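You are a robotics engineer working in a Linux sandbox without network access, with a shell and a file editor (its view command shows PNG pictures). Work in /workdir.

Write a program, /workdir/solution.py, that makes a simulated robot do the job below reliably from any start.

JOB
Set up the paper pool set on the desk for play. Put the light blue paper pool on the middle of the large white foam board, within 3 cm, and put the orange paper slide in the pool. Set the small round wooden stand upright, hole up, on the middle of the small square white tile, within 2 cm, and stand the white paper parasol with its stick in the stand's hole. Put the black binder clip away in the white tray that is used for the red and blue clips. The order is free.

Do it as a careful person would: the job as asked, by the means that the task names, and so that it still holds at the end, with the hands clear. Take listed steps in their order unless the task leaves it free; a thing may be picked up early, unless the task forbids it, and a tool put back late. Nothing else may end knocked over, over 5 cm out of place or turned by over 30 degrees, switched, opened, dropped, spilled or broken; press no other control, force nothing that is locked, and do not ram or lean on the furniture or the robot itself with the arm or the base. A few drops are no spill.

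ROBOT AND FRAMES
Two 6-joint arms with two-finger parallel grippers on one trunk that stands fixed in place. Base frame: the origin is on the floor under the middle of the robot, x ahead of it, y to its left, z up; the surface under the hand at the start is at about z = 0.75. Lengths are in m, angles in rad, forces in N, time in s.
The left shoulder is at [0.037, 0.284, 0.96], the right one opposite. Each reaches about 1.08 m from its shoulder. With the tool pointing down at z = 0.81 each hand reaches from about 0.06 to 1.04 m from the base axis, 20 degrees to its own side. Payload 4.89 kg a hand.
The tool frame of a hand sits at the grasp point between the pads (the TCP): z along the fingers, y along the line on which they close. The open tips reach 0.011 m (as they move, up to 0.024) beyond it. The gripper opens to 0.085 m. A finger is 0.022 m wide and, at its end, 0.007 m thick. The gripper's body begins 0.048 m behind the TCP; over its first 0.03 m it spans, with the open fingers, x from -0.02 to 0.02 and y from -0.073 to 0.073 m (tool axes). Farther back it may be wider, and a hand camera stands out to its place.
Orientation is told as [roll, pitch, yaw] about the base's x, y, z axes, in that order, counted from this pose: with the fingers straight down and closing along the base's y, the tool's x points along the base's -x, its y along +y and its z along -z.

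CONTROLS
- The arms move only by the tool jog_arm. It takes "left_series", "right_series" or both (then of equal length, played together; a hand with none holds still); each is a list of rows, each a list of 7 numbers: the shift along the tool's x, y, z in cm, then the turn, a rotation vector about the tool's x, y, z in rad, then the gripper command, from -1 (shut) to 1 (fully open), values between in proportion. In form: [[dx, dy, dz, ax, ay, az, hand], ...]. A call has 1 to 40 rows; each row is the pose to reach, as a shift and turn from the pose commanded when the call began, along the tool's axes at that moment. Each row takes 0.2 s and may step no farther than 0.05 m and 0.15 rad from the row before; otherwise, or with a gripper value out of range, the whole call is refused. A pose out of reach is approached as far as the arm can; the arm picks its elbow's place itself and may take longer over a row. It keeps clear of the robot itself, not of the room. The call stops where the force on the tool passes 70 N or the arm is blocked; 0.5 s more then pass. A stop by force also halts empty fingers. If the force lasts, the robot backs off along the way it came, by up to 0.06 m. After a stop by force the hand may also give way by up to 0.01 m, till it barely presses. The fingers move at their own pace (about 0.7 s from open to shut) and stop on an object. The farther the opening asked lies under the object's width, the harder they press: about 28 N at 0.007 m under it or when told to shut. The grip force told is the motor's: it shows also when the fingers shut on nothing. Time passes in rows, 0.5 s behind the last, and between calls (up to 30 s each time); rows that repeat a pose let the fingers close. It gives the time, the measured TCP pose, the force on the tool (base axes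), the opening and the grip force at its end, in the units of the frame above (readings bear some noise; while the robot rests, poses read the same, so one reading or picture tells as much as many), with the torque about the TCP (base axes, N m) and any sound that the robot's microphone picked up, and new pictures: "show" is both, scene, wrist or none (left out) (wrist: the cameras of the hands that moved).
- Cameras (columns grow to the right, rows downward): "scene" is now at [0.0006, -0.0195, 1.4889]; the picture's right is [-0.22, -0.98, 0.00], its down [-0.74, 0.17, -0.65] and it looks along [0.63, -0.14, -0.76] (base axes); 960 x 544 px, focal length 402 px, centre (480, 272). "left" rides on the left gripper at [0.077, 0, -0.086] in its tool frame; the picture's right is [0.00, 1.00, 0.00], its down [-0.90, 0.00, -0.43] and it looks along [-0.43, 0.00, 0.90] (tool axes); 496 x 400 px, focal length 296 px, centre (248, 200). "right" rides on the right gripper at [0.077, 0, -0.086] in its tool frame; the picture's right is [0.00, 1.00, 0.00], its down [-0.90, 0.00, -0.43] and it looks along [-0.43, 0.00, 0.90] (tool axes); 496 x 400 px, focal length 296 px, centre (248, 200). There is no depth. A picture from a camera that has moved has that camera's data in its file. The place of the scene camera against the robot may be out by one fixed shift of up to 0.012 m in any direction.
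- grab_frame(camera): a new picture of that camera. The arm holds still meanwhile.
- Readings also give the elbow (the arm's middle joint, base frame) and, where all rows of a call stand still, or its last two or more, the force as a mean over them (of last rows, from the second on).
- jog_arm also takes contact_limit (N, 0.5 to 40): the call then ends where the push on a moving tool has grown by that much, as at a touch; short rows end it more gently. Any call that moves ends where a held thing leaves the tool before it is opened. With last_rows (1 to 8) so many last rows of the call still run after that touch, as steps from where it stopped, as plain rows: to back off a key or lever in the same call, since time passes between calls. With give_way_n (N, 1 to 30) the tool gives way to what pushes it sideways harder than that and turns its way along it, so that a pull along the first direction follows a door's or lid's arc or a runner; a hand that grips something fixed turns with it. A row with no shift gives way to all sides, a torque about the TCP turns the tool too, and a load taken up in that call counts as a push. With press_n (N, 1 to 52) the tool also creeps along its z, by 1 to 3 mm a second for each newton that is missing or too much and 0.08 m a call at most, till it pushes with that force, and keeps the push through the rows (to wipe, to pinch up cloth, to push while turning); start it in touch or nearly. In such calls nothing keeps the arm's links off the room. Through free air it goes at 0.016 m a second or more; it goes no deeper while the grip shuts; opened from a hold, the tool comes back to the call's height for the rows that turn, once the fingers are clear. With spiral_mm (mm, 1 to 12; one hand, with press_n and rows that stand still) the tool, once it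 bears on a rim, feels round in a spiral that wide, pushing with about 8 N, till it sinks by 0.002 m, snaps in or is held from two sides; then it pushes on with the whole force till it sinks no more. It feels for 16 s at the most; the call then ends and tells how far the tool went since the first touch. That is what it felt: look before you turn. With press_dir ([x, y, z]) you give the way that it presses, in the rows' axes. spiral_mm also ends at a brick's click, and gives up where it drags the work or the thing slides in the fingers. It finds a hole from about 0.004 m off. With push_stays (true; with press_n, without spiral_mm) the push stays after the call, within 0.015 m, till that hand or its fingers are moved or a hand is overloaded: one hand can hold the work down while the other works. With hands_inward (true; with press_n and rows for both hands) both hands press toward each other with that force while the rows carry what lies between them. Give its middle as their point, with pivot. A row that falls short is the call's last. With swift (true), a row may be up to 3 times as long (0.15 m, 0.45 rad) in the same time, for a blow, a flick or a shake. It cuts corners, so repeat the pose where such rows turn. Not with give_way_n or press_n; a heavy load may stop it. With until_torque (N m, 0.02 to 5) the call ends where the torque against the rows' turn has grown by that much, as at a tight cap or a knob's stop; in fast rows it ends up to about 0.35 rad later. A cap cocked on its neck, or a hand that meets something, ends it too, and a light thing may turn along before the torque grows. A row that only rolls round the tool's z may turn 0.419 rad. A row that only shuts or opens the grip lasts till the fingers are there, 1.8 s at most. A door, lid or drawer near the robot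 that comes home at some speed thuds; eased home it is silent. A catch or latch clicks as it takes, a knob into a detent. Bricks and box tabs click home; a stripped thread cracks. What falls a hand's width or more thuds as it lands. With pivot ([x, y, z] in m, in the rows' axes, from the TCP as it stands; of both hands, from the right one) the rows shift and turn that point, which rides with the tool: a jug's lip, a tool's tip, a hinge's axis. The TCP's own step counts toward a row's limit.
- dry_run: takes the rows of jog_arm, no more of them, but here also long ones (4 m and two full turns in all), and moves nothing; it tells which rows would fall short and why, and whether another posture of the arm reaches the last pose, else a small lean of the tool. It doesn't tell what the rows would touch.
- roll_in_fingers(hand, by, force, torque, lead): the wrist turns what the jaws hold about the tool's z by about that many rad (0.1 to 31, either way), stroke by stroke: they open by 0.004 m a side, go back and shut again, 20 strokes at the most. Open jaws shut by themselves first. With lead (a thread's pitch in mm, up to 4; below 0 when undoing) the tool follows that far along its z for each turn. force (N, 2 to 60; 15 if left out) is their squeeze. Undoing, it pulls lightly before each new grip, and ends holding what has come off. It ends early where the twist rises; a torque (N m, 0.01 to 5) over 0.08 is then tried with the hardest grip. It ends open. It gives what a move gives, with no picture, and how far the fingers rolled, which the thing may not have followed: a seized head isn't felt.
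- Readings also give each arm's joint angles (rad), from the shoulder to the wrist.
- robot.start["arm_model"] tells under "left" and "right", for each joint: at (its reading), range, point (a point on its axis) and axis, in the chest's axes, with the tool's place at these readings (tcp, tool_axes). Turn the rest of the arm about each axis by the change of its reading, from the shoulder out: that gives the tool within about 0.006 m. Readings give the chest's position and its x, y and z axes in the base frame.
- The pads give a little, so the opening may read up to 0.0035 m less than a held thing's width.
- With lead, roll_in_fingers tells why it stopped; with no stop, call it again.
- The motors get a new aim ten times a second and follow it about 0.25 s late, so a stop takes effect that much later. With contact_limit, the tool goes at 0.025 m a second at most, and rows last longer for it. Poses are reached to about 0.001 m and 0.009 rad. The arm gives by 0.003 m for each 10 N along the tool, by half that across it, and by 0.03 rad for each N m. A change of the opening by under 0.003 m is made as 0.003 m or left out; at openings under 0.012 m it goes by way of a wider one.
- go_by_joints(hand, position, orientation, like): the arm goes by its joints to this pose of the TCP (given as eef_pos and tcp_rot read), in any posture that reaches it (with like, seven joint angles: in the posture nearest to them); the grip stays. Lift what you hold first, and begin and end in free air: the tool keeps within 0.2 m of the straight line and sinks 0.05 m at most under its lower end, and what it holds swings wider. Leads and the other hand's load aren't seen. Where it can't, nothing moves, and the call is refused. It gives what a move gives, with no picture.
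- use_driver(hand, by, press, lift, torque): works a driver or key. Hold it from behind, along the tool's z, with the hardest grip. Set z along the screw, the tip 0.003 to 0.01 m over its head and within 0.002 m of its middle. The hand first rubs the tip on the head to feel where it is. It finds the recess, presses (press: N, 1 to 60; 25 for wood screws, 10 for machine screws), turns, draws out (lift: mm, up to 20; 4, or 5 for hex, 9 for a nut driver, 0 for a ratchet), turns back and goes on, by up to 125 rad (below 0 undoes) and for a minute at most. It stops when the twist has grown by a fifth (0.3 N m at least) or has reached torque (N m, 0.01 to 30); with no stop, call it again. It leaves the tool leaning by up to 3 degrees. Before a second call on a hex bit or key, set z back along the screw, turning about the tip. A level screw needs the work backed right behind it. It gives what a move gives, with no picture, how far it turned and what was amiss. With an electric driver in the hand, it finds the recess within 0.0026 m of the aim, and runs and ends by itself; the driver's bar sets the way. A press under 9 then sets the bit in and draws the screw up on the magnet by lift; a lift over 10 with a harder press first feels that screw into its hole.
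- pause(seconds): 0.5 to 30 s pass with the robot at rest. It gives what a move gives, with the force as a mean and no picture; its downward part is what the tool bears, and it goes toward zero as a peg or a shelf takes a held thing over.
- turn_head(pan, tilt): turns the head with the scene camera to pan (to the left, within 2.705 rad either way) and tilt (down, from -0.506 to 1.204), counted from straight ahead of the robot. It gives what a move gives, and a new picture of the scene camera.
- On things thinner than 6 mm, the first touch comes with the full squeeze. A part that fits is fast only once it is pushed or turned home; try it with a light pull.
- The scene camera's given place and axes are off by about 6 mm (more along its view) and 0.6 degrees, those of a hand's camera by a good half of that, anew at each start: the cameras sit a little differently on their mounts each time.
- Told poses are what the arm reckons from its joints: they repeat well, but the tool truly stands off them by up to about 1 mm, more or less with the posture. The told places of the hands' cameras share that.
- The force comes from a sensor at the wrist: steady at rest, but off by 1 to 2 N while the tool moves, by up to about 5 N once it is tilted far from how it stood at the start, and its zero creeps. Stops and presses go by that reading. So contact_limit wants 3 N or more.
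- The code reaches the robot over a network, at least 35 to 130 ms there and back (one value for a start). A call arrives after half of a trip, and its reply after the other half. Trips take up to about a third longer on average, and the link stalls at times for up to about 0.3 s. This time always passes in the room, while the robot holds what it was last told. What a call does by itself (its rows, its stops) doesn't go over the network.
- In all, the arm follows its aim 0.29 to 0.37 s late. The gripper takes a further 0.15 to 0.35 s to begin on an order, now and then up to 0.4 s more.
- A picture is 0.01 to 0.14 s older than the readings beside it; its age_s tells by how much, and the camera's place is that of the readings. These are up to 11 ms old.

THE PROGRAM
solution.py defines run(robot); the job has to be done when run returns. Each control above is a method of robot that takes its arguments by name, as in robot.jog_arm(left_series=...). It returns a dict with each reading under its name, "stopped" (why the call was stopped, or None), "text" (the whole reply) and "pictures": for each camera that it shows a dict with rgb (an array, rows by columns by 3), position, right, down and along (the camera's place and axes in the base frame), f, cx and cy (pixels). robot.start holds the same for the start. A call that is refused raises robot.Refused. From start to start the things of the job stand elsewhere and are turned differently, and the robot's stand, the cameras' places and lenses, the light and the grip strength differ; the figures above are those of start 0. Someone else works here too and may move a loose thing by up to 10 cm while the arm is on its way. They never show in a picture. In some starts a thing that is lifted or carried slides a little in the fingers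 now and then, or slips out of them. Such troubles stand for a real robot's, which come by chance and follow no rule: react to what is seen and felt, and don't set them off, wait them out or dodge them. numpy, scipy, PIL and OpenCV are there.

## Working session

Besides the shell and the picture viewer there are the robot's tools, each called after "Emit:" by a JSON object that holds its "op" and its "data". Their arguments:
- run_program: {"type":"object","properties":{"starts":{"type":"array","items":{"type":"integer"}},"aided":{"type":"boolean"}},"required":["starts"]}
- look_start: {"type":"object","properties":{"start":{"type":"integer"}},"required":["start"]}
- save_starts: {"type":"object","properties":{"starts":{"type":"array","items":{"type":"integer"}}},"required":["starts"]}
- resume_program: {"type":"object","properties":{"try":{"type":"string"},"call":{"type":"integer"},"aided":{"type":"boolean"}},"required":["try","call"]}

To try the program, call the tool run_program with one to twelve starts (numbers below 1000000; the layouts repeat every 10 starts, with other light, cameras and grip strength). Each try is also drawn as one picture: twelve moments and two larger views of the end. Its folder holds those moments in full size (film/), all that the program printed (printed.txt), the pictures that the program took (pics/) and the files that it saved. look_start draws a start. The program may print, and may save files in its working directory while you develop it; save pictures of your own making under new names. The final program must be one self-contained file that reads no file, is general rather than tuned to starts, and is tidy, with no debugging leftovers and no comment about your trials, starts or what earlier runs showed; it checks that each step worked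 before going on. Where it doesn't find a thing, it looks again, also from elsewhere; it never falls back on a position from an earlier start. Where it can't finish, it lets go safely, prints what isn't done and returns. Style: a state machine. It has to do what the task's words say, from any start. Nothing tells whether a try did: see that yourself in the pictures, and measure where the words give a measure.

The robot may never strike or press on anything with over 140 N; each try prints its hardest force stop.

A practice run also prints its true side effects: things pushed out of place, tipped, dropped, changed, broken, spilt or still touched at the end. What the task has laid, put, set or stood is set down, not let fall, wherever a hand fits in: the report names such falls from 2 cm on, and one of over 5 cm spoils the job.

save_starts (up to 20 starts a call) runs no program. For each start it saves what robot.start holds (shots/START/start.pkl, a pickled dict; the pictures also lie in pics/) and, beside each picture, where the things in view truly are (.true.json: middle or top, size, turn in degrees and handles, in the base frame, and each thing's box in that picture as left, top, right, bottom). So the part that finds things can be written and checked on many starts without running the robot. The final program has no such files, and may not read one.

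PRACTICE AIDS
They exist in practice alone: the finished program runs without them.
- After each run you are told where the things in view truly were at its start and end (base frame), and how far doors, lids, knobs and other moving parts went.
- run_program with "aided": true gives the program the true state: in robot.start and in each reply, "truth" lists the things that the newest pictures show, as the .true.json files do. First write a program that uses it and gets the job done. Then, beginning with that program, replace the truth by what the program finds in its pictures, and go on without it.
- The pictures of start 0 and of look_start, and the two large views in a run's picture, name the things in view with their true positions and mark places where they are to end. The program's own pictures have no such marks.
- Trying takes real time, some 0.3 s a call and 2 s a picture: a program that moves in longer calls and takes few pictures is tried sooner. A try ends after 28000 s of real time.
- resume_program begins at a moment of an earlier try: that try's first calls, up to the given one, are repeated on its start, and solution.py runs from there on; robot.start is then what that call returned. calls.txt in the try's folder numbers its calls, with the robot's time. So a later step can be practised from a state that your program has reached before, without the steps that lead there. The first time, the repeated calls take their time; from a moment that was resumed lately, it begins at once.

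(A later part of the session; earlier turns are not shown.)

Emit:
{"op": "run_program", "data": {"starts": [1002,1003,1005,1006,1007,1009,1010,1021,1034,1048], "aided": true}}

```text
start 1002: the program ran to its end; ended at 337 s after 163 calls; force stops 0; side effects: none; picture: runs/008_start1002/film.png
truly, at the start (base frame, m): binder clip middle [0.681, 0.189, 0.758], turned -104.0 degrees; clip tray middle [0.539, -0.328, 0.761], turned -3.0 degrees; paper pool middle [0.91, 0.256, 0.767], turned 33.0 degrees; foam base board top [0.53, 0.15, 0.755], turned -90.0 degrees; paper slide middle [0.756, 0.063, 0.761], its own corners [[0.7, 0.108, 0.758], [0.685, 0.073, 0.758], [0.794, 0.032, 0.75], [0.805, 0.057, 0.75]], 75% lying open; wooden parasol stand middle [0.733, -0.017, 0.763], turned -70.0 degrees; drip tile middle [0.438, -0.103, 0.753], turned -35.0 degrees; paper parasol middle [0.862, -0.126, 0.774], turned -75.0 degrees; parasol stand hole top [0.733, -0.017, 0.754], turned -70.0 degrees; black binder clip upper wire middle [0.679, 0.183, 0.766], turned to -0.0 degrees (shut 0.0, open 160.0); black binder clip jaw middle [0.682, 0.191, 0.758], turned to -0.0 degrees (shut 0.0, open 38.0); red binder clip upper wire middle [0.49, -0.325, 0.77], turned to -0.0 degrees (shut 0.0, open 160.0); blue binder clip upper wire middle [0.57, -0.331, 0.77], turned to -0.0 degrees (shut 0.0, open 160.0); blue binder clip jaw middle [0.562, -0.327, 0.762], turned to -0.0 degrees (shut 0.0, open 38.0); red binder clip jaw middle [0.482, -0.326, 0.762], turned to -0.0 degrees (shut 0.0, open 38.0); foam base board middle [0.53, 0.15, 0.752], turned -90.0 degrees
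truly, at the end (base frame, m): binder clip middle [0.536, -0.323, 0.762], turned 162.0 degrees; clip tray middle [0.539, -0.328, 0.761], turned -3.0 degrees; paper pool middle [0.536, 0.155, 0.772], turned 91.0 degrees; foam base board top [0.53, 0.15, 0.755], turned -90.0 degrees; paper slide middle [0.52, 0.149, 0.767], its own corners [[0.537, 0.219, 0.764], [0.499, 0.218, 0.764], [0.507, 0.102, 0.756], [0.535, 0.103, 0.756]], 70% lying open; wooden parasol stand middle [0.438, -0.101, 0.769], turned -69.0 degrees; drip tile middle [0.438, -0.103, 0.753], turned -35.0 degrees; paper parasol middle [0.431, -0.097, 0.816], turned -17.0 degrees; parasol stand hole top [0.438, -0.101, 0.76], turned -69.0 degrees; red binder clip upper wire middle [0.49, -0.325, 0.77], turned to -0.0 degrees (shut 0.0, open 160.0); red binder clip jaw middle [0.482, -0.326, 0.762], turned to -0.0 degrees (shut 0.0, open 38.0); binder clip middle [0.484, -0.326, 0.762], turned 11.0 degrees; craft paper sheet middle [0.765, 0.655, 0.75], its own corners [[0.658, 0.725, 0.751], [0.663, 0.577, 0.75], [0.873, 0.585, 0.75], [0.867, 0.732, 0.75]], 100% lying open; blue binder clip upper wire middle [0.57, -0.331, 0.77], turned to -0.0 degrees (shut 0.0, open 160.0); black binder clip jaw middle [0.538, -0.323, 0.762], turned to -0.0 degrees (shut 0.0, open 38.0); blue binder clip jaw middle [0.562, -0.327, 0.762], turned to -0.0 degrees (shut 0.0, open 38.0)
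truly, parts that move: black binder clip upper wire turns from 0 (shut) to 160 (open) degrees: -0 at the start, -0 to -0 on the way, -0 at the end; black binder clip jaw turns from 0 (shut) to 38 (open) degrees: -0 at the start, -0 to -0 on the way, -0 at the end; red binder clip upper wire turns from 0 (shut) to 160 (open) degrees: -0 at the start, -0 to -0 on the way, -0 at the end; blue binder clip upper wire turns from 0 (shut) to 160 (open) degrees: -0 at the start, -0 to -0 on the way, -0 at the end; blue binder clip jaw turns from 0 (shut) to 38 (open) degrees: -0 at the start, -0 to -0 on the way, -0 at the end; red binder clip jaw turns from 0 (shut) to 38 (open) degrees: -0 at the start, -0 to -0 on the way, -0 at the end; red binder clip lower wire turns from 0 (shut) to 160 (open) degrees: -0 at the start, -0 to -0 on the way, -0 at the end; hot glue rod slides from 0 (shut) to 45 (open) mm: 0 at the start, 0 to 0 on the way, 0 at the end
CARRY: the left arm did not arrive: stopped in row 6 (left hand): the held thing left the tool; the commanded pose is now the measured one
done: put the pool on the middle of the board
done: put the slide in the pool
done: put the black clip in the tray
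done: set the stand upright on the middle of the tile
done: stand the parasol in the stand's hole

start 1003: the program ran to its end; ended at 299 s after 146 calls; force stops 0; side effects: none; picture: runs/008_start1003/film.png
truly, at the start (base frame, m): binder clip middle [0.672, 0.12, 0.758], turned -12.0 degrees; clip tray middle [0.492, -0.45, 0.761], turned 82.0 degrees; paper pool middle [0.92, 0.213, 0.767], turned 168.0 degrees; foam base board top [0.53, 0.1, 0.755], turned -90.0 degrees; paper slide middle [0.756, 0.013, 0.761], its own corners [[0.7, 0.058, 0.758], [0.685, 0.023, 0.758], [0.794, -0.018, 0.75], [0.805, 0.007, 0.75]], 75% lying open; wooden parasol stand middle [0.722, -0.273, 0.763], turned 113.0 degrees; drip tile middle [0.676, -0.1, 0.753], turned 104.0 degrees; paper parasol middle [0.862, -0.176, 0.774], turned -75.0 degrees; parasol stand hole top [0.722, -0.273, 0.754], turned 113.0 degrees; black binder clip upper wire middle [0.678, 0.118, 0.766], turned to -0.0 degrees (shut 0.0, open 160.0); black binder clip jaw middle [0.67, 0.12, 0.758], turned to -0.0 degrees (shut 0.0, open 38.0); foam base board middle [0.53, 0.1, 0.752], turned -90.0 degrees; blue binder clip upper wire middle [0.497, -0.419, 0.77], turned to -0.0 degrees (shut 0.0, open 160.0); paper swim ring middle [0.685, -0.365, 0.75], its own corners [[0.674, -0.354, 0.75], [0.674, -0.376, 0.75], [0.696, -0.376, 0.75], [0.696, -0.354, 0.75]], 100% lying open; blue binder clip jaw middle [0.493, -0.427, 0.762], turned to -0.0 degrees (shut 0.0, open 38.0); blue binder clip lower wire middle [0.5, -0.415, 0.755], turned to -0.0 degrees (shut 0.0, open 160.0)
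truly, at the end (base frame, m): binder clip middle [0.489, -0.46, 0.762], turned 96.0 degrees; clip tray middle [0.492, -0.45, 0.761], turned 82.0 degrees; paper pool middle [0.533, 0.103, 0.772], turned 90.0 degrees; foam base board top [0.53, 0.1, 0.755], turned -90.0 degrees; paper slide middle [0.515, 0.097, 0.767], its own corners [[0.533, 0.167, 0.764], [0.494, 0.166, 0.764], [0.502, 0.05, 0.756], [0.53, 0.051, 0.756]], 72% lying open; wooden parasol stand middle [0.674, -0.102, 0.769], turned 111.0 degrees; drip tile middle [0.676, -0.1, 0.753], turned 104.0 degrees; paper parasol middle [0.672, -0.095, 0.816], turned -36.0 degrees; parasol stand hole top [0.674, -0.102, 0.76], turned 111.0 degrees; red binder clip upper wire middle [0.484, -0.498, 0.77], turned to -0.0 degrees (shut 0.0, open 160.0); red binder clip jaw middle [0.485, -0.507, 0.762], turned to -0.0 degrees (shut 0.0, open 38.0); binder clip middle [0.485, -0.505, 0.762], turned 96.0 degrees; red binder clip lower wire middle [0.484, -0.493, 0.755], turned to -0.0 degrees (shut 0.0, open 160.0); black binder clip upper wire middle [0.489, -0.454, 0.77], turned to -0.0 degrees (shut 0.0, open 160.0); black binder clip jaw middle [0.49, -0.462, 0.762], turned to -0.0 degrees (shut 0.0, open 38.0); black binder clip lower wire middle [0.488, -0.448, 0.755], turned to -0.0 degrees (shut 0.0, open 160.0)
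truly, parts that move: black binder clip upper wire turns from 0 (shut) to 160 (open) degrees: -0 at the start, -0 to -0 on the way, -0 at the end; black binder clip jaw turns from 0 (shut) to 38 (open) degrees: -0 at the start, -0 to -0 on the way, -0 at the end; blue binder clip upper wire turns from 0 (shut) to 160 (open) degrees: -0 at the start, -0 to -0 on the way, -0 at the end; blue binder clip jaw turns from 0 (shut) to 38 (open) degrees: -0 at the start, -0 to -0 on the way, -0 at the end; blue binder clip lower wire turns from 0 (shut) to 160 (open) degrees: -0 at the start, -0 to -0 on the way, -0 at the end; red binder clip upper wire turns from 0 (shut) to 160 (open) degrees: -0 at the start, -0 to -0 on the way, -0 at the end; red binder clip lower wire turns from 0 (shut) to 160 (open) degrees: -0 at the start, -0 to -0 on the way, -0 at the end; red binder clip jaw turns from 0 (shut) to 38 (open) degrees: -0 at the start, -0 to -0 on the way, -0 at the end
done: put the pool on the middle of the board
done: put the slide in the pool
done: put the black clip in the tray
done: set the stand upright on the middle of the tile
done: stand the parasol in the stand's hole

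start 1005: the program ran to its end; ended at 257 s after 138 calls; force stops 0; side effects: none; picture: runs/008_start1005/film.png
truly, at the start (base frame, m): binder clip middle [0.739, -0.117, 0.758], turned 40.0 degrees; clip tray middle [0.563, -0.227, 0.761], turned 88.0 degrees; paper pool middle [0.896, 0.136, 0.767], turned 82.0 degrees; foam base board top [0.58, 0.05, 0.755], turned -90.0 degrees; paper slide middle [0.806, -0.037, 0.761], its own corners [[0.75, 0.008, 0.758], [0.735, -0.027, 0.758], [0.844, -0.068, 0.75], [0.855, -0.043, 0.75]], 75% lying open; wooden parasol stand middle [0.79, -0.343, 0.763], turned -127.0 degrees; drip tile middle [0.773, -0.195, 0.753], turned 99.0 degrees; paper parasol middle [0.912, -0.226, 0.774], turned -75.0 degrees; parasol stand hole top [0.79, -0.343, 0.754], turned -127.0 degrees; foam base board middle [0.58, 0.05, 0.752], turned -90.0 degrees; paper swim ring middle [0.73, -0.485, 0.75], its own corners [[0.719, -0.474, 0.75], [0.719, -0.496, 0.75], [0.741, -0.496, 0.75], [0.741, -0.475, 0.75]], 100% lying open; paper swim ring middle [0.735, -0.415, 0.75], its own corners [[0.724, -0.404, 0.75], [0.724, -0.426, 0.75], [0.746, -0.426, 0.75], [0.746, -0.404, 0.75]], 100% lying open; craft paper sheet middle [0.812, 0.385, 0.75], its own corners [[0.711, 0.464, 0.75], [0.703, 0.316, 0.75], [0.913, 0.305, 0.75], [0.921, 0.453, 0.75]], 100% lying open; red binder clip upper wire middle [0.56, -0.276, 0.77], turned to -0.0 degrees (shut 0.0, open 160.0); red binder clip jaw middle [0.562, -0.284, 0.762], turned to -0.0 degrees (shut 0.0, open 38.0); binder clip middle [0.562, -0.282, 0.762], turned 102.0 degrees
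truly, at the end (base frame, m): binder clip middle [0.568, -0.238, 0.762], turned 58.0 degrees; clip tray middle [0.563, -0.227, 0.761], turned 88.0 degrees; paper pool middle [0.583, 0.052, 0.772], turned 90.0 degrees; foam base board top [0.58, 0.05, 0.755], turned -90.0 degrees; paper slide middle [0.565, 0.044, 0.767], its own corners [[0.584, 0.113, 0.764], [0.545, 0.113, 0.764], [0.552, -0.003, 0.756], [0.58, -0.002, 0.756]], 74% lying open; wooden parasol stand middle [0.771, -0.197, 0.769], turned -127.0 degrees; drip tile middle [0.773, -0.195, 0.753], turned 99.0 degrees; paper parasol middle [0.77, -0.196, 0.817], turned -47.0 degrees; parasol stand hole top [0.771, -0.197, 0.76], turned -127.0 degrees; paper swim ring middle [0.73, -0.485, 0.75], its own corners [[0.719, -0.474, 0.75], [0.719, -0.496, 0.75], [0.741, -0.496, 0.75], [0.741, -0.475, 0.75]], 100% lying open; paper swim ring middle [0.735, -0.415, 0.75], its own corners [[0.724, -0.404, 0.75], [0.724, -0.426, 0.75], [0.746, -0.426, 0.75], [0.746, -0.404, 0.75]], 100% lying open; red binder clip jaw middle [0.562, -0.284, 0.762], turned to -0.0 degrees (shut 0.0, open 38.0); red binder clip upper wire middle [0.561, -0.276, 0.77], turned to -0.0 degrees (shut 0.0, open 160.0); binder clip middle [0.562, -0.282, 0.762], turned 102.0 degrees; craft paper sheet middle [0.815, 0.555, 0.75], its own corners [[0.708, 0.625, 0.751], [0.713, 0.477, 0.75], [0.923, 0.485, 0.75], [0.917, 0.632, 0.75]], 100% lying open
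truly, parts that move: red binder clip upper wire turns from 0 (shut) to 160 (open) degrees: -0 at the start, -0 to -0 on the way, -0 at the end; red binder clip jaw turns from 0 (shut) to 38 (open) degrees: -0 at the start, -0 to -0 on the way, -0 at the end; red binder clip lower wire turns from 0 (shut) to 160 (open) degrees: -0 at the start, -0 to -0 on the way, -0 at the end; hot glue rod slides from 0 (shut) to 45 (open) mm: 0 at the start, 0 to 0 on the way, 0 at the end; blue binder clip upper wire turns from 0 (shut) to 160 (open) degrees: -0 at the start, -0 to -0 on the way, -0 at the end; blue binder clip jaw turns from 0 (shut) to 38 (open) degrees: -0 at the start, -0 to -0 on the way, -0 at the end; blue binder clip lower wire turns from 0 (shut) to 160 (open) degrees: -0 at the start, -0 to -0 on the way, -0 at the end; black binder clip upper wire turns from 0 (shut) to 160 (open) degrees: -0 at the start, -0 to -0 on the way, -0 at the end
done: put the pool on the middle of the board
done: put the slide in the pool
done: put the black clip in the tray
done: set the stand upright on the middle of the tile
done: stand the parasol in the stand's hole

start 1006: the program ran to its end; ended at 274 s after 138 calls; force stops 0; side effects: none; picture: runs/008_start1006/film.png
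truly, at the start (base frame, m): binder clip middle [0.739, -0.17, 0.758], turned -176.0 degrees; clip tray middle [0.497, -0.348, 0.761], turned 174.0 degrees; paper pool middle [0.914, 0.212, 0.767], turned -43.0 degrees; foam base board top [0.53, 0.1, 0.755], turned -90.0 degrees; paper slide middle [0.756, 0.013, 0.761], its own corners [[0.7, 0.058, 0.758], [0.685, 0.023, 0.758], [0.794, -0.018, 0.75], [0.805, 0.007, 0.75]], 75% lying open; wooden parasol stand middle [0.74, -0.068, 0.763], turned 160.0 degrees; drip tile middle [0.671, -0.282, 0.753], turned 105.0 degrees; paper parasol middle [0.862, -0.176, 0.774], turned -75.0 degrees; parasol stand hole top [0.74, -0.068, 0.754], turned 160.0 degrees; paper swim ring middle [0.685, -0.365, 0.75], its own corners [[0.674, -0.354, 0.75], [0.674, -0.376, 0.75], [0.696, -0.376, 0.75], [0.696, -0.354, 0.75]], 100% lying open; red binder clip upper wire middle [0.545, -0.354, 0.77], turned to -0.0 degrees (shut 0.0, open 160.0); red binder clip jaw middle [0.554, -0.353, 0.762], turned to -0.0 degrees (shut 0.0, open 38.0); paper swim ring middle [0.68, -0.435, 0.75], its own corners [[0.669, -0.424, 0.75], [0.669, -0.446, 0.75], [0.691, -0.446, 0.75], [0.691, -0.425, 0.75]], 100% lying open; binder clip middle [0.552, -0.353, 0.762], turned -172.0 degrees; red binder clip lower wire middle [0.54, -0.355, 0.755], turned to -0.0 degrees (shut 0.0, open 160.0); foam base board middle [0.53, 0.1, 0.752], turned -90.0 degrees
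truly, at the end (base frame, m): binder clip middle [0.511, -0.352, 0.762], turned 174.0 degrees; clip tray middle [0.497, -0.348, 0.761], turned 174.0 degrees; paper pool middle [0.527, 0.099, 0.772], turned -92.0 degrees; foam base board top [0.531, 0.1, 0.755], turned -90.0 degrees; paper slide middle [0.508, 0.095, 0.767], its own corners [[0.528, 0.164, 0.764], [0.489, 0.165, 0.764], [0.494, 0.049, 0.756], [0.522, 0.048, 0.756]], 68% lying open; wooden parasol stand middle [0.669, -0.281, 0.769], turned 161.0 degrees; drip tile middle [0.671, -0.282, 0.753], turned 105.0 degrees; paper parasol middle [0.674, -0.283, 0.817], turned -57.0 degrees; parasol stand hole top [0.669, -0.281, 0.76], turned 161.0 degrees; black binder clip upper wire middle [0.505, -0.352, 0.77], turned to -0.0 degrees (shut 0.0, open 160.0); blue binder clip upper wire middle [0.466, -0.344, 0.77], turned to -0.0 degrees (shut 0.0, open 160.0); blue binder clip jaw middle [0.474, -0.348, 0.762], turned to -0.0 degrees (shut 0.0, open 38.0); black binder clip jaw middle [0.514, -0.353, 0.762], turned to -0.0 degrees (shut 0.0, open 38.0); red binder clip upper wire middle [0.545, -0.354, 0.77], turned to -0.0 degrees (shut 0.0, open 160.0); binder clip middle [0.472, -0.347, 0.762], turned 153.0 degrees; blue binder clip lower wire middle [0.461, -0.341, 0.755], turned to -0.0 degrees (shut 0.0, open 160.0)
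truly, parts that move: red binder clip upper wire turns from 0 (shut) to 160 (open) degrees: -0 at the start, -0 to -0 on the way, -0 at the end; red binder clip jaw turns from 0 (shut) to 38 (open) degrees: -0 at the start, -0 to -0 on the way, -0 at the end; red binder clip lower wire turns from 0 (shut) to 160 (open) degrees: -0 at the start, -0 to -0 on the way, -0 at the end; blue binder clip jaw turns from 0 (shut) to 38 (open) degrees: -0 at the start, -0 to -0 on the way, -0 at the end; blue binder clip upper wire turns from 0 (shut) to 160 (open) degrees: -0 at the start, -0 to -0 on the way, -0 at the end; blue binder clip lower wire turns from 0 (shut) to 160 (open) degrees: -0 at the start, -0 to -0 on the way, -0 at the end; black binder clip jaw turns from 0 (shut) to 38 (open) degrees: -0 at the start, -0 to -0 on the way, -0 at the end; black binder clip upper wire turns from 0 (shut) to 160 (open) degrees: -0 at the start, -0 to -0 on the way, -0 at the end
done: put the pool on the middle of the board
done: put the slide in the pool
done: put the black clip in the tray
done: set the stand upright on the middle of the tile
done: stand the parasol in the stand's hole

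start 1007: the program ran to its end; ended at 278 s after 138 calls; force stops 0; side effects: none; picture: runs/008_start1007/film.png
truly, at the start (base frame, m): binder clip middle [0.781, -0.252, 0.758], turned -170.0 degrees; clip tray middle [0.558, -0.388, 0.761], turned 51.0 degrees; paper pool middle [0.846, 0.147, 0.767], turned -125.0 degrees; foam base board top [0.58, 0.05, 0.755], turned -90.0 degrees; paper slide middle [0.806, -0.037, 0.761], its own corners [[0.75, 0.008, 0.758], [0.735, -0.027, 0.758], [0.844, -0.068, 0.75], [0.855, -0.043, 0.75]], 75% lying open; wooden parasol stand middle [0.754, -0.333, 0.763], turned -161.0 degrees; drip tile middle [0.751, -0.121, 0.753], turned 166.0 degrees; paper parasol middle [0.912, -0.226, 0.774], turned -75.0 degrees; parasol stand hole top [0.754, -0.333, 0.754], turned -161.0 degrees; blue binder clip upper wire middle [0.578, -0.365, 0.77], turned to -0.0 degrees (shut 0.0, open 160.0); red binder clip upper wire middle [0.527, -0.425, 0.77], turned to -0.0 degrees (shut 0.0, open 160.0); blue binder clip jaw middle [0.571, -0.369, 0.762], turned to -0.0 degrees (shut 0.0, open 38.0); red binder clip jaw middle [0.523, -0.433, 0.762], turned to -0.0 degrees (shut 0.0, open 38.0); binder clip middle [0.573, -0.368, 0.762], turned 30.0 degrees; binder clip middle [0.524, -0.431, 0.762], turned 65.0 degrees; blue binder clip lower wire middle [0.583, -0.362, 0.755], turned to -0.0 degrees (shut 0.0, open 160.0)
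truly, at the end (base frame, m): binder clip middle [0.545, -0.402, 0.762], turned 51.0 degrees; clip tray middle [0.558, -0.388, 0.761], turned 51.0 degrees; paper pool middle [0.577, 0.051, 0.772], turned -91.0 degrees; foam base board top [0.582, 0.05, 0.755], turned -90.0 degrees; paper slide middle [0.56, 0.048, 0.767], its own corners [[0.579, 0.117, 0.764], [0.541, 0.117, 0.764], [0.546, 0.001, 0.756], [0.574, 0.001, 0.756]], 78% lying open; wooden parasol stand middle [0.747, -0.124, 0.769], turned -161.0 degrees; drip tile middle [0.751, -0.121, 0.753], turned 166.0 degrees; paper parasol middle [0.746, -0.13, 0.817], turned -36.0 degrees; parasol stand hole top [0.747, -0.124, 0.76], turned -161.0 degrees; red binder clip jaw middle [0.523, -0.433, 0.762], turned to -0.0 degrees (shut 0.0, open 38.0); red binder clip upper wire middle [0.527, -0.425, 0.77], turned to -0.0 degrees (shut 0.0, open 160.0); binder clip middle [0.524, -0.431, 0.762], turned 65.0 degrees; black binder clip jaw middle [0.544, -0.403, 0.762], turned to -0.0 degrees (shut 0.0, open 38.0); black binder clip upper wire middle [0.549, -0.397, 0.771], turned to -0.0 degrees (shut 0.0, open 160.0); blue binder clip jaw middle [0.571, -0.369, 0.762], turned to -0.0 degrees (shut 0.0, open 38.0); blue binder clip upper wire middle [0.578, -0.365, 0.77], turned to -0.0 degrees (shut 0.0, open 160.0)
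truly, parts that move: blue binder clip upper wire turns from 0 (shut) to 160 (open) degrees: -0 at the start, -0 to -0 on the way, -0 at the end; red binder clip upper wire turns from 0 (shut) to 160 (open) degrees: -0 at the start, -0 to -0 on the way, -0 at the end; blue binder clip jaw turns from 0 (shut) to 38 (open) degrees: -0 at the start, -0 to -0 on the way, -0 at the end; red binder clip jaw turns from 0 (shut) to 38 (open) degrees: -0 at the start, -0 to -0 on the way, -0 at the end; blue binder clip lower wire turns from 0 (shut) to 160 (open) degrees: -0 at the start, -0 to -0 on the way, -0 at the end; red binder clip lower wire turns from 0 (shut) to 160 (open) degrees: -0 at the start, -0 to -0 on the way, -0 at the end; black binder clip upper wire turns from 0 (shut) to 160 (open) degrees: -0 at the start, -0 to -0 on the way, -0 at the end; black binder clip jaw turns from 0 (shut) to 38 (open) degrees: -0 at the start, -0 to -0 on the way, -0 at the end
done: put the pool on the middle of the board
done: put the slide in the pool
done: put the black clip in the tray
done: set the stand upright on the middle of the tile
done: stand the parasol in the stand's hole

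start 1009: the program ran to its end; ended at 265 s after 140 calls; force stops 0; side effects: none; picture: runs/008_start1009/film.png
truly, at the start (base frame, m): binder clip middle [0.705, -0.159, 0.758], turned -16.0 degrees; clip tray middle [0.561, -0.379, 0.761], turned -92.0 degrees; paper pool middle [0.834, 0.179, 0.767], turned 141.0 degrees; foam base board top [0.58, 0.05, 0.755], turned -90.0 degrees; paper slide middle [0.806, -0.037, 0.761], its own corners [[0.75, 0.008, 0.758], [0.735, -0.027, 0.758], [0.844, -0.068, 0.75], [0.855, -0.043, 0.75]], 75% lying open; wooden parasol stand middle [0.755, -0.307, 0.763], turned 37.0 degrees; drip tile middle [0.65, -0.231, 0.753], turned -14.0 degrees; paper parasol middle [0.912, -0.226, 0.774], turned -75.0 degrees; parasol stand hole top [0.755, -0.307, 0.754], turned 37.0 degrees; foam base board middle [0.58, 0.05, 0.752], turned -90.0 degrees; red binder clip upper wire middle [0.563, -0.331, 0.77], turned to -0.0 degrees (shut 0.0, open 160.0); red binder clip jaw middle [0.561, -0.322, 0.762], turned to -0.0 degrees (shut 0.0, open 38.0); blue binder clip upper wire middle [0.559, -0.41, 0.77], turned to -0.0 degrees (shut 0.0, open 160.0); binder clip middle [0.562, -0.324, 0.762], turned -78.0 degrees; red binder clip lower wire middle [0.564, -0.336, 0.755], turned to -0.0 degrees (shut 0.0, open 160.0); blue binder clip jaw middle [0.562, -0.402, 0.762], turned to -0.0 degrees (shut 0.0, open 38.0)
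truly, at the end (base frame, m): binder clip middle [0.562, -0.368, 0.762], turned -91.0 degrees; clip tray middle [0.561, -0.379, 0.761], turned -92.0 degrees; paper pool middle [0.584, 0.05, 0.772], turned 90.0 degrees; foam base board top [0.58, 0.05, 0.755], turned -90.0 degrees; paper slide middle [0.566, 0.044, 0.767], its own corners [[0.584, 0.113, 0.764], [0.545, 0.113, 0.764], [0.553, -0.003, 0.756], [0.581, -0.003, 0.756]], 77% lying open; wooden parasol stand middle [0.648, -0.231, 0.769], turned 37.0 degrees; drip tile middle [0.65, -0.231, 0.753], turned -14.0 degrees; paper parasol middle [0.647, -0.23, 0.817], turned -48.0 degrees; parasol stand hole top [0.648, -0.231, 0.76], turned 37.0 degrees; blue binder clip upper wire middle [0.558, -0.413, 0.77], turned to -0.0 degrees (shut 0.0, open 160.0); blue binder clip lower wire middle [0.556, -0.418, 0.755], turned to -0.0 degrees (shut 0.0, open 160.0); binder clip middle [0.56, -0.407, 0.762], turned -110.0 degrees; blue binder clip jaw middle [0.561, -0.405, 0.762], turned to -0.0 degrees (shut 0.0, open 38.0); black binder clip upper wire middle [0.561, -0.374, 0.77], turned to -0.0 degrees (shut 0.0, open 160.0); black binder clip jaw middle [0.562, -0.366, 0.762], turned to -0.0 degrees (shut 0.0, open 38.0); red binder clip upper wire middle [0.563, -0.331, 0.77], turned to -0.0 degrees (shut 0.0, open 160.0)
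truly, parts that move: red binder clip upper wire turns from 0 (shut) to 160 (open) degrees: -0 at the start, -0 to -0 on the way, -0 at the end; red binder clip jaw turns from 0 (shut) to 38 (open) degrees: -0 at the start, -0 to -0 on the way, -0 at the end; blue binder clip upper wire turns from 0 (shut) to 160 (open) degrees: -0 at the start, -0 to -0 on the way, -0 at the end; red binder clip lower wire turns from 0 (shut) to 160 (open) degrees: -0 at the start, -0 to -0 on the way, -0 at the end; blue binder clip jaw turns from 0 (shut) to 38 (open) degrees: -0 at the start, -0 to -0 on the way, -0 at the end; black binder clip upper wire turns from 0 (shut) to 160 (open) degrees: -0 at the start, -0 to -0 on the way, -0 at the end; black binder clip jaw turns from 0 (shut) to 38 (open) degrees: -0 at the start, -0 to -0 on the way, -0 at the end; black binder clip lower wire turns from 0 (shut) to 160 (open) degrees: -0 at the start, -0 to -0 on the way, -0 at the end
done: put the pool on the middle of the board
done: put the slide in the pool
done: put the black clip in the tray
done: set the stand upright on the middle of the tile
done: stand the parasol in the stand's hole

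start 1010: the program ran to its end; ended at 278 s after 146 calls; force stops 0; side effects: none; picture: runs/008_start1010/film.png
truly, at the start (base frame, m): binder clip middle [0.661, 0.042, 0.758], turned 125.0 degrees; clip tray middle [0.477, -0.334, 0.761], turned -154.0 degrees; paper pool middle [0.817, 0.244, 0.767], turned 122.0 degrees; foam base board top [0.53, 0.15, 0.755], turned -90.0 degrees; paper slide middle [0.756, 0.063, 0.761], its own corners [[0.7, 0.108, 0.758], [0.685, 0.073, 0.758], [0.794, 0.032, 0.75], [0.805, 0.057, 0.75]], 75% lying open; wooden parasol stand middle [0.711, -0.094, 0.763], turned 110.0 degrees; drip tile middle [0.759, -0.267, 0.753], turned -70.0 degrees; paper parasol middle [0.862, -0.126, 0.774], turned -75.0 degrees; parasol stand hole top [0.711, -0.094, 0.754], turned 110.0 degrees; red binder clip upper wire middle [0.521, -0.314, 0.77], turned to -0.0 degrees (shut 0.0, open 160.0); red binder clip jaw middle [0.528, -0.308, 0.762], turned to -0.0 degrees (shut 0.0, open 38.0); binder clip middle [0.526, -0.309, 0.762], turned -140.0 degrees; red binder clip lower wire middle [0.517, -0.317, 0.755], turned to -0.0 degrees (shut 0.0, open 160.0); blue binder clip upper wire middle [0.449, -0.347, 0.77], turned to -0.0 degrees (shut 0.0, open 160.0); blue binder clip jaw middle [0.457, -0.346, 0.762], turned to -0.0 degrees (shut 0.0, open 38.0); binder clip middle [0.455, -0.346, 0.762], turned -175.0 degrees
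truly, at the end (base frame, m): binder clip middle [0.491, -0.328, 0.762], turned -154.0 degrees; clip tray middle [0.477, -0.334, 0.761], turned -154.0 degrees; paper pool middle [0.534, 0.151, 0.772], turned 90.0 degrees; foam base board top [0.53, 0.15, 0.755], turned -90.0 degrees; paper slide middle [0.55, 0.144, 0.767], its own corners [[0.57, 0.213, 0.764], [0.532, 0.214, 0.764], [0.535, 0.098, 0.756], [0.563, 0.097, 0.756]], 71% lying open; wooden parasol stand middle [0.759, -0.268, 0.769], turned 110.0 degrees; drip tile middle [0.759, -0.267, 0.753], turned -70.0 degrees; paper parasol middle [0.758, -0.266, 0.817], turned -44.0 degrees; parasol stand hole top [0.759, -0.268, 0.76], turned 110.0 degrees; blue binder clip jaw middle [0.457, -0.346, 0.762], turned to -0.0 degrees (shut 0.0, open 38.0); binder clip middle [0.455, -0.346, 0.762], turned -175.0 degrees; black binder clip jaw middle [0.493, -0.327, 0.762], turned to -0.0 degrees (shut 0.0, open 38.0); craft paper sheet middle [0.765, 0.655, 0.75], its own corners [[0.658, 0.725, 0.751], [0.663, 0.577, 0.75], [0.873, 0.585, 0.75], [0.867, 0.732, 0.75]], 100% lying open; red binder clip upper wire middle [0.521, -0.314, 0.77], turned to -0.0 degrees (shut 0.0, open 160.0); binder clip middle [0.526, -0.309, 0.762], turned -140.0 degrees; red binder clip jaw middle [0.528, -0.308, 0.762], turned to -0.0 degrees (shut 0.0, open 38.0)
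truly, parts that move: red binder clip upper wire turns from 0 (shut) to 160 (open) degrees: -0 at the start, -0 to -0 on the way, -0 at the end; red binder clip jaw turns from 0 (shut) to 38 (open) degrees: -0 at the start, -0 to -0 on the way, -0 at the end; red binder clip lower wire turns from 0 (shut) to 160 (open) degrees: -0 at the start, -0 to -0 on the way, -0 at the end; blue binder clip upper wire turns from 0 (shut) to 160 (open) degrees: -0 at the start, -0 to -0 on the way, -0 at the end; blue binder clip jaw turns from 0 (shut) to 38 (open) degrees: -0 at the start, -0 to -0 on the way, -0 at the end; black binder clip jaw turns from 0 (shut) to 38 (open) degrees: -0 at the start, -0 to -0 on the way, -0 at the end; black binder clip upper wire turns from 0 (shut) to 160 (open) degrees: -0 at the start, -0 to -0 on the way, -0 at the end; black binder clip lower wire turns from 0 (shut) to 160 (open) degrees: -0 at the start, -0 to 0.1 on the way, -0 at the end
PICK: the pool is no longer where it was seen
done: put the pool on the middle of the board
done: put the slide in the pool
done: put the black clip in the tray
done: set the stand upright on the middle of the tile
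done: stand the parasol in the stand's hole

start 1021: the program ran to its end; ended at 436 s after 217 calls; force stops 0; side effects: none; picture: runs/008_start1021/film.png
truly, at the start (base frame, m): binder clip middle [0.751, 0.109, 0.758], turned -130.0 degrees; clip tray middle [0.417, -0.365, 0.761], turned 91.0 degrees; paper pool middle [0.911, 0.143, 0.767], turned -6.0 degrees; foam base board top [0.53, 0.05, 0.755], turned -90.0 degrees; paper slide middle [0.756, -0.037, 0.761], its own corners [[0.7, 0.008, 0.758], [0.685, -0.027, 0.758], [0.794, -0.068, 0.75], [0.805, -0.043, 0.75]], 75% lying open; wooden parasol stand middle [0.73, -0.306, 0.763], turned -106.0 degrees; drip tile middle [0.666, -0.174, 0.753], turned 39.0 degrees; paper parasol middle [0.862, -0.226, 0.774], turned -75.0 degrees; parasol stand hole top [0.73, -0.306, 0.754], turned -106.0 degrees; blue binder clip upper wire middle [0.417, -0.334, 0.77], turned to -0.0 degrees (shut 0.0, open 160.0); blue binder clip jaw middle [0.414, -0.342, 0.762], turned to -0.0 degrees (shut 0.0, open 38.0); blue binder clip lower wire middle [0.419, -0.329, 0.755], turned to -0.0 degrees (shut 0.0, open 160.0); binder clip middle [0.415, -0.34, 0.762], turned 70.0 degrees; red binder clip upper wire middle [0.417, -0.414, 0.77], turned to -0.0 degrees (shut 0.0, open 160.0); foam base board middle [0.53, 0.05, 0.752], turned -90.0 degrees; red binder clip jaw middle [0.42, -0.422, 0.762], turned to -0.0 degrees (shut 0.0, open 38.0)
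truly, at the end (base frame, m): binder clip middle [0.422, -0.385, 0.762], turned 63.0 degrees; clip tray middle [0.42, -0.366, 0.761], turned 91.0 degrees; paper pool middle [0.526, 0.048, 0.772], turned -90.0 degrees; foam base board top [0.53, 0.05, 0.755], turned -90.0 degrees; paper slide middle [0.509, 0.044, 0.767], its own corners [[0.526, 0.114, 0.764], [0.487, 0.113, 0.764], [0.496, -0.003, 0.756], [0.524, -0.002, 0.756]], 70% lying open; wooden parasol stand middle [0.66, -0.177, 0.769], turned -107.0 degrees; drip tile middle [0.666, -0.174, 0.753], turned 39.0 degrees; paper parasol middle [0.66, -0.177, 0.817], turned -46.0 degrees; parasol stand hole top [0.66, -0.177, 0.76], turned -107.0 degrees; red binder clip jaw middle [0.422, -0.423, 0.762], turned to -0.0 degrees (shut 0.0, open 38.0); red binder clip upper wire middle [0.42, -0.415, 0.77], turned to -0.0 degrees (shut 0.0, open 160.0); binder clip middle [0.422, -0.421, 0.762], turned 105.0 degrees; red binder clip lower wire middle [0.419, -0.41, 0.755], turned to -0.0 degrees (shut 0.0, open 160.0); black binder clip jaw middle [0.421, -0.387, 0.762], turned to -0.0 degrees (shut 0.0, open 38.0); paper swim ring middle [0.68, -0.485, 0.75], its own corners [[0.669, -0.474, 0.75], [0.669, -0.496, 0.75], [0.691, -0.496, 0.75], [0.691, -0.475, 0.75]], 100% lying open; blue binder clip jaw middle [0.417, -0.343, 0.762], turned to -0.0 degrees (shut 0.0, open 38.0)
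truly, parts that move: blue binder clip upper wire turns from 0 (shut) to 160 (open) degrees: -0 at the start, -0 to -0 on the way, -0 at the end; blue binder clip jaw turns from 0 (shut) to 38 (open) degrees: -0 at the start, -0 to -0 on the way, -0 at the end; blue binder clip lower wire turns from 0 (shut) to 160 (open) degrees: -0 at the start, -0 to -0 on the way, -0 at the end; red binder clip upper wire turns from 0 (shut) to 160 (open) degrees: -0 at the start, -0 to -0 on the way, -0 at the end; red binder clip jaw turns from 0 (shut) to 38 (open) degrees: -0 at the start, -0 to -0 on the way, -0 at the end; red binder clip lower wire turns from 0 (shut) to 160 (open) degrees: -0 at the start, -0 to -0 on the way, -0 at the end; black binder clip jaw turns from 0 (shut) to 38 (open) degrees: -0 at the start, -0 to -0 on the way, -0 at the end; black binder clip upper wire turns from 0 (shut) to 160 (open) degrees: -0 at the start, -0 to -0 on the way, -0 at the end
INSERT: the stick did not go into the hole
done: put the pool on the middle of the board
done: put the slide in the pool
done: put the black clip in the tray
done: set the stand upright on the middle of the tile
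done: stand the parasol in the stand's hole

start 1034: the program ran to its end; ended at 309 s after 156 calls; force stops 0; side effects: none; picture: runs/008_start1034/film.png
truly, at the start (base frame, m): binder clip middle [0.879, 0.051, 0.758], turned -147.0 degrees; clip tray middle [0.538, -0.283, 0.761], turned -22.0 degrees; paper pool middle [0.802, 0.209, 0.767], turned -23.0 degrees; foam base board top [0.58, 0.1, 0.755], turned -90.0 degrees; paper slide middle [0.806, 0.013, 0.761], its own corners [[0.75, 0.058, 0.758], [0.735, 0.023, 0.758], [0.844, -0.018, 0.75], [0.855, 0.007, 0.75]], 75% lying open; wooden parasol stand middle [0.734, -0.057, 0.763], turned 96.0 degrees; drip tile middle [0.495, -0.089, 0.753], turned -86.0 degrees; paper parasol middle [0.912, -0.176, 0.774], turned -75.0 degrees; parasol stand hole top [0.734, -0.057, 0.754], turned 96.0 degrees; red binder clip upper wire middle [0.493, -0.265, 0.77], turned to -0.0 degrees (shut 0.0, open 160.0); red binder clip jaw middle [0.484, -0.263, 0.762], turned to -0.0 degrees (shut 0.0, open 38.0); blue binder clip upper wire middle [0.567, -0.295, 0.77], turned to -0.0 degrees (shut 0.0, open 160.0); binder clip middle [0.487, -0.264, 0.762], turned -8.0 degrees; red binder clip lower wire middle [0.498, -0.265, 0.755], turned to -0.0 degrees (shut 0.0, open 160.0); blue binder clip jaw middle [0.56, -0.29, 0.762], turned to -0.0 degrees (shut 0.0, open 38.0); foam base board middle [0.58, 0.1, 0.752], turned -90.0 degrees
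truly, at the end (base frame, m): binder clip middle [0.523, -0.276, 0.762], turned -8.0 degrees; clip tray middle [0.538, -0.283, 0.761], turned -22.0 degrees; paper pool middle [0.577, 0.098, 0.772], turned -91.0 degrees; foam base board top [0.581, 0.1, 0.755], turned -90.0 degrees; paper slide middle [0.559, 0.094, 0.767], its own corners [[0.578, 0.163, 0.764], [0.539, 0.163, 0.764], [0.545, 0.047, 0.756], [0.573, 0.047, 0.756]], 71% lying open; wooden parasol stand middle [0.494, -0.088, 0.769], turned 90.0 degrees; drip tile middle [0.495, -0.089, 0.753], turned -86.0 degrees; paper parasol middle [0.497, -0.081, 0.817], turned -27.0 degrees; parasol stand hole top [0.494, -0.088, 0.76], turned 90.0 degrees; paper swim ring middle [0.73, -0.435, 0.75], its own corners [[0.719, -0.424, 0.75], [0.719, -0.446, 0.75], [0.741, -0.446, 0.75], [0.741, -0.425, 0.75]], 100% lying open; blue binder clip upper wire middle [0.567, -0.295, 0.77], turned to -0.0 degrees (shut 0.0, open 160.0); black binder clip upper wire middle [0.529, -0.277, 0.77], turned to -0.0 degrees (shut 0.0, open 160.0); blue binder clip jaw middle [0.56, -0.29, 0.762], turned to -0.0 degrees (shut 0.0, open 38.0); binder clip middle [0.562, -0.291, 0.762], turned -43.0 degrees; black binder clip jaw middle [0.521, -0.276, 0.762], turned to -0.0 degrees (shut 0.0, open 38.0); red binder clip upper wire middle [0.493, -0.265, 0.77], turned to -0.0 degrees (shut 0.0, open 160.0)
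truly, parts that move: red binder clip upper wire turns from 0 (shut) to 160 (open) degrees: -0 at the start, -0 to -0 on the way, -0 at the end; red binder clip jaw turns from 0 (shut) to 38 (open) degrees: -0 at the start, -0 to -0 on the way, -0 at the end; blue binder clip upper wire turns from 0 (shut) to 160 (open) degrees: -0 at the start, -0 to -0 on the way, -0 at the end; red binder clip lower wire turns from 0 (shut) to 160 (open) degrees: -0 at the start, -0 to -0 on the way, -0 at the end; blue binder clip jaw turns from 0 (shut) to 38 (open) degrees: -0 at the start, -0 to -0 on the way, -0 at the end; blue binder clip lower wire turns from 0 (shut) to 160 (open) degrees: -0 at the start, -0 to -0 on the way, -0 at the end; black binder clip upper wire turns from 0 (shut) to 160 (open) degrees: -0 at the start, -0 to -0 on the way, -0 at the end; black binder clip jaw turns from 0 (shut) to 38 (open) degrees: -0 at the start, -0 to -0 on the way, -0 at the end
PICK: the pool is no longer where it was seen
done: put the pool on the middle of the board
done: put the slide in the pool
done: put the black clip in the tray
done: set the stand upright on the middle of the tile
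done: stand the parasol in the stand's hole

start 1048: the program ran to its end; ended at 332 s after 157 calls; force stops 0; side effects: none; picture: runs/008_start1048/film.png
truly, at the start (base frame, m): binder clip middle [0.746, -0.21, 0.758], turned -15.0 degrees; clip tray middle [0.464, -0.14, 0.761], turned -76.0 degrees; paper pool middle [0.812, 0.278, 0.767], turned 92.0 degrees; foam base board top [0.53, 0.15, 0.755], turned -90.0 degrees; paper slide middle [0.756, 0.063, 0.761], its own corners [[0.7, 0.108, 0.758], [0.685, 0.073, 0.758], [0.794, 0.032, 0.75], [0.805, 0.057, 0.75]], 75% lying open; wooden parasol stand middle [0.651, -0.16, 0.763], turned 92.0 degrees; drip tile middle [0.594, -0.254, 0.753], turned -172.0 degrees; paper parasol middle [0.862, -0.126, 0.774], turned -75.0 degrees; parasol stand hole top [0.651, -0.16, 0.754], turned 92.0 degrees; blue binder clip upper wire middle [0.471, -0.171, 0.77], turned to -0.0 degrees (shut 0.0, open 160.0); blue binder clip jaw middle [0.472, -0.162, 0.762], turned to -0.0 degrees (shut 0.0, open 38.0); binder clip middle [0.472, -0.164, 0.762], turned -97.0 degrees; blue binder clip lower wire middle [0.47, -0.176, 0.755], turned to -0.0 degrees (shut 0.0, open 160.0); paper swim ring middle [0.685, -0.315, 0.75], its own corners [[0.674, -0.304, 0.75], [0.674, -0.326, 0.75], [0.696, -0.326, 0.75], [0.696, -0.304, 0.75]], 100% lying open; red binder clip upper wire middle [0.453, -0.093, 0.77], turned to -0.0 degrees (shut 0.0, open 160.0); black binder clip upper wire middle [0.752, -0.212, 0.766], turned to -0.0 degrees (shut 0.0, open 160.0)
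truly, at the end (base frame, m): clip tray middle [0.464, -0.14, 0.761], turned -76.0 degrees; paper pool middle [0.534, 0.156, 0.772], turned 90.0 degrees; foam base board top [0.53, 0.15, 0.755], turned -90.0 degrees; paper slide middle [0.549, 0.149, 0.767], its own corners [[0.569, 0.218, 0.764], [0.53, 0.218, 0.764], [0.535, 0.102, 0.756], [0.563, 0.102, 0.756]], 71% lying open; wooden parasol stand middle [0.594, -0.25, 0.769], turned 93.0 degrees; drip tile middle [0.594, -0.254, 0.753], turned -172.0 degrees; paper parasol middle [0.587, -0.251, 0.817], turned -48.0 degrees; parasol stand hole top [0.594, -0.25, 0.76], turned 93.0 degrees; craft paper sheet middle [0.765, 0.655, 0.75], its own corners [[0.658, 0.725, 0.751], [0.663, 0.577, 0.75], [0.873, 0.585, 0.75], [0.867, 0.732, 0.75]], 100% lying open; paper swim ring middle [0.68, -0.385, 0.75], its own corners [[0.669, -0.374, 0.75], [0.669, -0.396, 0.75], [0.691, -0.396, 0.75], [0.691, -0.375, 0.75]], 100% lying open; craft paper sheet middle [0.762, 0.485, 0.75], its own corners [[0.661, 0.564, 0.75], [0.653, 0.416, 0.75], [0.863, 0.405, 0.75], [0.871, 0.553, 0.75]], 100% lying open
truly, parts that move: blue binder clip upper wire turns from 0 (shut) to 160 (open) degrees: -0 at the start, -0 to -0 on the way, -0 at the end; blue binder clip jaw turns from 0 (shut) to 38 (open) degrees: -0 at the start, -0 to -0 on the way, -0 at the end; blue binder clip lower wire turns from 0 (shut) to 160 (open) degrees: -0 at the start, -0 to -0 on the way, -0 at the end; red binder clip upper wire turns from 0 (shut) to 160 (open) degrees: -0 at the start, -0 to -0 on the way, -0 at the end; black binder clip upper wire turns from 0 (shut) to 160 (open) degrees: -0 at the start, -0 to -0 on the way, -0 at the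 end; red binder clip lower wire turns from 0 (shut) to 160 (open) degrees: -0 at the start, -0 to -0 on the way, -0 at the end; red binder clip jaw turns from 0 (shut) to 38 (open) degrees: -0 at the start, -0 to -0 on the way, -0 at the end; black binder clip jaw turns from 0 (shut) to 38 (open) degrees: -0 at the start, -0 to -0 on the way, -0 at the end
PICK: the pool is no longer where it was seen
done: put the pool on the middle of the board
done: put the slide in the pool
done: put the black clip in the tray
done: set the stand upright on the middle of the tile
done: stand the parasol in the stand's hole
```

```bash
cd /workdir; ls runs; for d in runs/008_*; do echo $d $(grep -c . $d/log.txt) $(grep -E "END" $d/log.txt); grep TROUBLE $d/log.txt | cut -c1-160; done; echo; sed -n '/INSERT parasol/,$p' runs/008_start1021/log.txt | grep -vE "pic|spot" | cut -c1-150 | head -110
```

```text
002_start0
003_start0
004_start0
005_start0
006_start0
007_start101
007_start204
007_start308
008_start1002
008_start1003
008_start1005
008_start1006
008_start1007
008_start1009
008_start1010
008_start1021
008_start1034
008_start1048
runs/008_start1002 265 337.3 END real 594 s, calls 163
  51.1   TROUBLE carry the left arm did not arrive: stopped in row 6 (left hand): the held thing left the tool; the commanded pose is now the measured one
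runs/008_start1003 244 299.4 END real 529 s, calls 146
runs/008_start1005 241 257.3 END real 465 s, calls 138
runs/008_start1006 240 274.1 END real 510 s, calls 138
runs/008_start1007 239 277.5 END real 497 s, calls 138
runs/008_start1009 236 265.4 END real 490 s, calls 140
runs/008_start1010 252 277.5 END real 525 s, calls 146
  38.0   TROUBLE pick the pool is no longer where it was seen
runs/008_start1021 353 436.1 END real 772 s, calls 217
 314.0   TROUBLE insert the stick did not go into the hole
runs/008_start1034 262 308.7 END real 562 s, calls 156
  41.2   TROUBLE pick the pool is no longer where it was seen
runs/008_start1048 257 332.2 END real 588 s, calls 157
  42.6   TROUBLE pick the pool is no longer where it was seen

 213.2 INSERT parasol
 226.8      sight beech [0.5 0.6] 0.73
 226.8      sight beech [0.6 0.7] 0.77
 226.8      sight lilac [2.6 5.5] 0.73
 226.8      sight lilac [9.7 0.4] 0.69
 226.8      offset [-3.5 -9.2  0.9]
 226.8      sight canopy [-0.5  0.9] 0.31
 226.8      sight canopy [-2.4 -5. ] 0.39
 226.8      offset [ 0.7  2.2 -1.9]
 237.5      sight beech [0.4 0.5] 0.72
 237.5      sight beech [-0.1  0.6] 0.60
 237.5      sight lilac [ 1.7 -0.1] 0.79
 237.5      sight lilac [0.9 0.6] 0.75
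 237.5      offset [-1.  -1.5 -0.1]
 237.5      sight canopy [0.9 0.4] 0.45
 237.5      sight canopy [ 0.8 -3.1] 0.44
 237.5      offset [-0.8 -0.7 -1.4]
 242.8       jog#122 right 10 [0.6572, -0.186, 0.8189] gap 0.0032 33.0 F [1.1, 0.9, -1.0] stopped in row 7 (right hand): the arm was blocked (forearm 
 242.8      feel left 15.3
 242.8      sight beech [0.2 1. ] 0.36
 257.2      sight beech [0.6 0.7] 0.68
 257.2      sight beech [0.6 0.5] 0.73
 257.2      sight lilac [-0.4 -0.9] 0.72
 257.2      sight lilac [-0. -0.] 0.79
 257.2      offset [ 0.4 -0.1 -0.7]
 257.2      sight canopy [-0.6 -3.1] 0.43
 257.2      sight canopy [-0.1  0.5] 0.49
 257.2      offset [ 0.7 -0.  -1.4]
 266.2       jog#136 right 10 [0.6584, -0.1865, 0.8317] gap 0.0032 32.8 F [0.6, 1.2, -1.5] stopped in row 7 (right hand): the arm was blocked (forearm
 266.2      feel left 27.5
 266.2      sight beech [0.7 0.5] 0.73
 275.9      sight beech [0.7 0.5] 0.73
 275.9      sight beech [0.1 0.7] 0.64
 275.9      sight lilac [-0.4  0.4] 0.76
 275.9      sight lilac [ 0.4 -0.8] 0.74
 275.9      offset [-0.3  0.5  0.1]
 275.9      sight canopy [-0.1  1. ] 0.49
 275.9      sight canopy [ 0.3 -3.5] 0.44
 275.9      offset [-0.2  0.2 -1.2]
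 283.5       jog#146 right 10 [0.6585, -0.1869, 0.8321] gap 0.0032 32.7 F [1.1, 1.0, -1.5] stopped in row 7 (right hand): the arm was blocked (forearm
 283.5      feel left 27.3
 283.5      sight beech [0.1 0.5] 0.64
 293.2      sight beech [0.1 0.6] 0.63
 293.2      sight beech [0.7 0.6] 0.71
 293.2      sight lilac [0.1 0.6] 0.74
 293.2      sight lilac [0.1 0.2] 0.62
 293.2      offset [-0.1 -0.1  0.5]
 293.2      sight canopy [ 0.1 -2.2] 0.46
 293.2      sight canopy [-0.2  0.8] 0.49
 293.2      offset [-0.1  0.3 -0.7]
 299.0       jog#155 right 10 [0.6578, -0.1866, 0.8328] gap 0.0032 32.3 F [0.7, 1.6, -1.7] stopped in row 6 (right hand): the arm was blocked (forearm
 299.0      feel left 29.3
 299.0      sight beech [0.7 0.6] 0.73
 308.7      sight beech [0.6 0.6] 0.71
 308.7      sight beech [0.5 0.9] 0.63
 308.7      sight lilac [-0.4 -0.4] 0.65
 308.7      sight lilac [-0.5 -0.8] 0.73
 308.7      offset [ 0.5  0.2 -0.7]
 308.7      sight canopy [0.4 0.3] 0.50
 308.7      sight canopy [-0.1 -2.7] 0.45
 308.7      offset [ 0.1 -0.4 -1.3]
 312.2       jog#163 right 10 [0.6558, -0.1864, 0.8213] gap 0.0032 31.9 F [0.8, 0.9, -1.1] stopped in row 5 (right hand): the arm was blocked (forearm
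 312.2      feel left 16.6
 312.2      sight beech [0.4 0.4] 0.51
 314.0   TROUBLE insert the stick did not go into the hole
 314.0 RECOVER parasol
 319.5      lift 0.020
 331.1       jog#169 right 5 [0.8458, -0.2373, 0.7854] gap 0.0032 32.8 F [0.4, 0.7, 0.6]  
 331.1      feel left 0.7
 331.1 RELEASE parasol
 332.4       jog#170 right 1 [0.8458, -0.2373, 0.7855] gap 0.0299 0.2 F [0.4, 0.9, 0.6]  
 333.3       jog#171 right 1 [0.8458, -0.2374, 0.7854] gap 0.0299 0.0 F [0.1, 0.8, 0.7]  
 335.2 INSPECT stand
 343.0 INSPECT parasol
 343.0      sight canopy [-19.   10.6] 0.15
 343.0 PICK parasol
 346.3      plan right cost 1.68 goal [ 0.671 -0.145  0.854] 
 354.2      still parasol 0.75 (0.883 -0.222 0.750)   26 err 1 -4
 356.9       jog#182 right 9 [0.8397, -0.2429, 0.8151] gap 0.0299 0.1 F [0.1, 0.8, 0.8]  
 356.9      feel left 0.2
 356.9      still parasol 0.74 (0.883 -0.222 0.750)   26 err 1 -4
 359.1       jog#184 right 7 [0.8415, -0.2419, 0.7853] gap 0.0299 0.0 F [-0.3, 1.0, 0.4]  
 359.1      feel left 0.1
 359.1      still parasol 0.61 (0.883 -0.222 0.750)   27 err 1 -4
 360.7       jog#186 right 1 [0.8415, -0.242, 0.7854] gap 0.0032 33.1 F [0.0, 1.0, 0.6]  
 361.6       jog#187 right 1 [0.8415, -0.242, 0.7854] gap 0.0032 33.2 F [0.1, 1.0, 0.6]  
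 361.6 CARRY parasol
 361.6      lift 0.020
 371.3 INSERT parasol
 385.2      sight beech [0.2 0.9] 0.71
 385.2      sight beech [0.6 0.9] 0.76
 385.2      sight lilac [ 0.4 -0.8] 0.86
 385.2      sight lilac [-0.8 -0.3] 0.79
 385.2      offset [-0.3  0.9 -0.2]
 385.2      sight canopy [ 0.5 -3.1] 0.43
 385.2      sight canopy [-0.5 -0.2] 0.45
 385.2      offset [-0.4  0.6 -1.6]
 393.7      sight beech [0.6 0.7] 0.72
 393.7      sight beech [0.1 0.6] 0.66
 393.7      sight lilac [-0.5 -0.3] 0.73
 393.7      sight lilac [ 0.2 -0.1] 0.83
 393.7      offset [-0.2  0.6  0.1]
 393.7      sight canopy [0.  0.5] 0.48
 393.7      sight canopy [ 0.1 -2.9] 0.54
 393.7      offset [-0.1  0.1 -1.2]
 398.1       jog#200 right 10 [0.6552, -0.1942, 0.8058] gap 0.0032 33.1 F [1.0, 1.3, -0.6]  
 398.1      feel left 0.4
 398.1      sight beech [-0.  -0.1] 0.55
 398.1 RELEASE parasol
 399.8       jog#202 right 1 [0.6552, -0.1941, 0.8057] gap 0.0299 0.1 F [0.9, 0.9, -0.4]  
```

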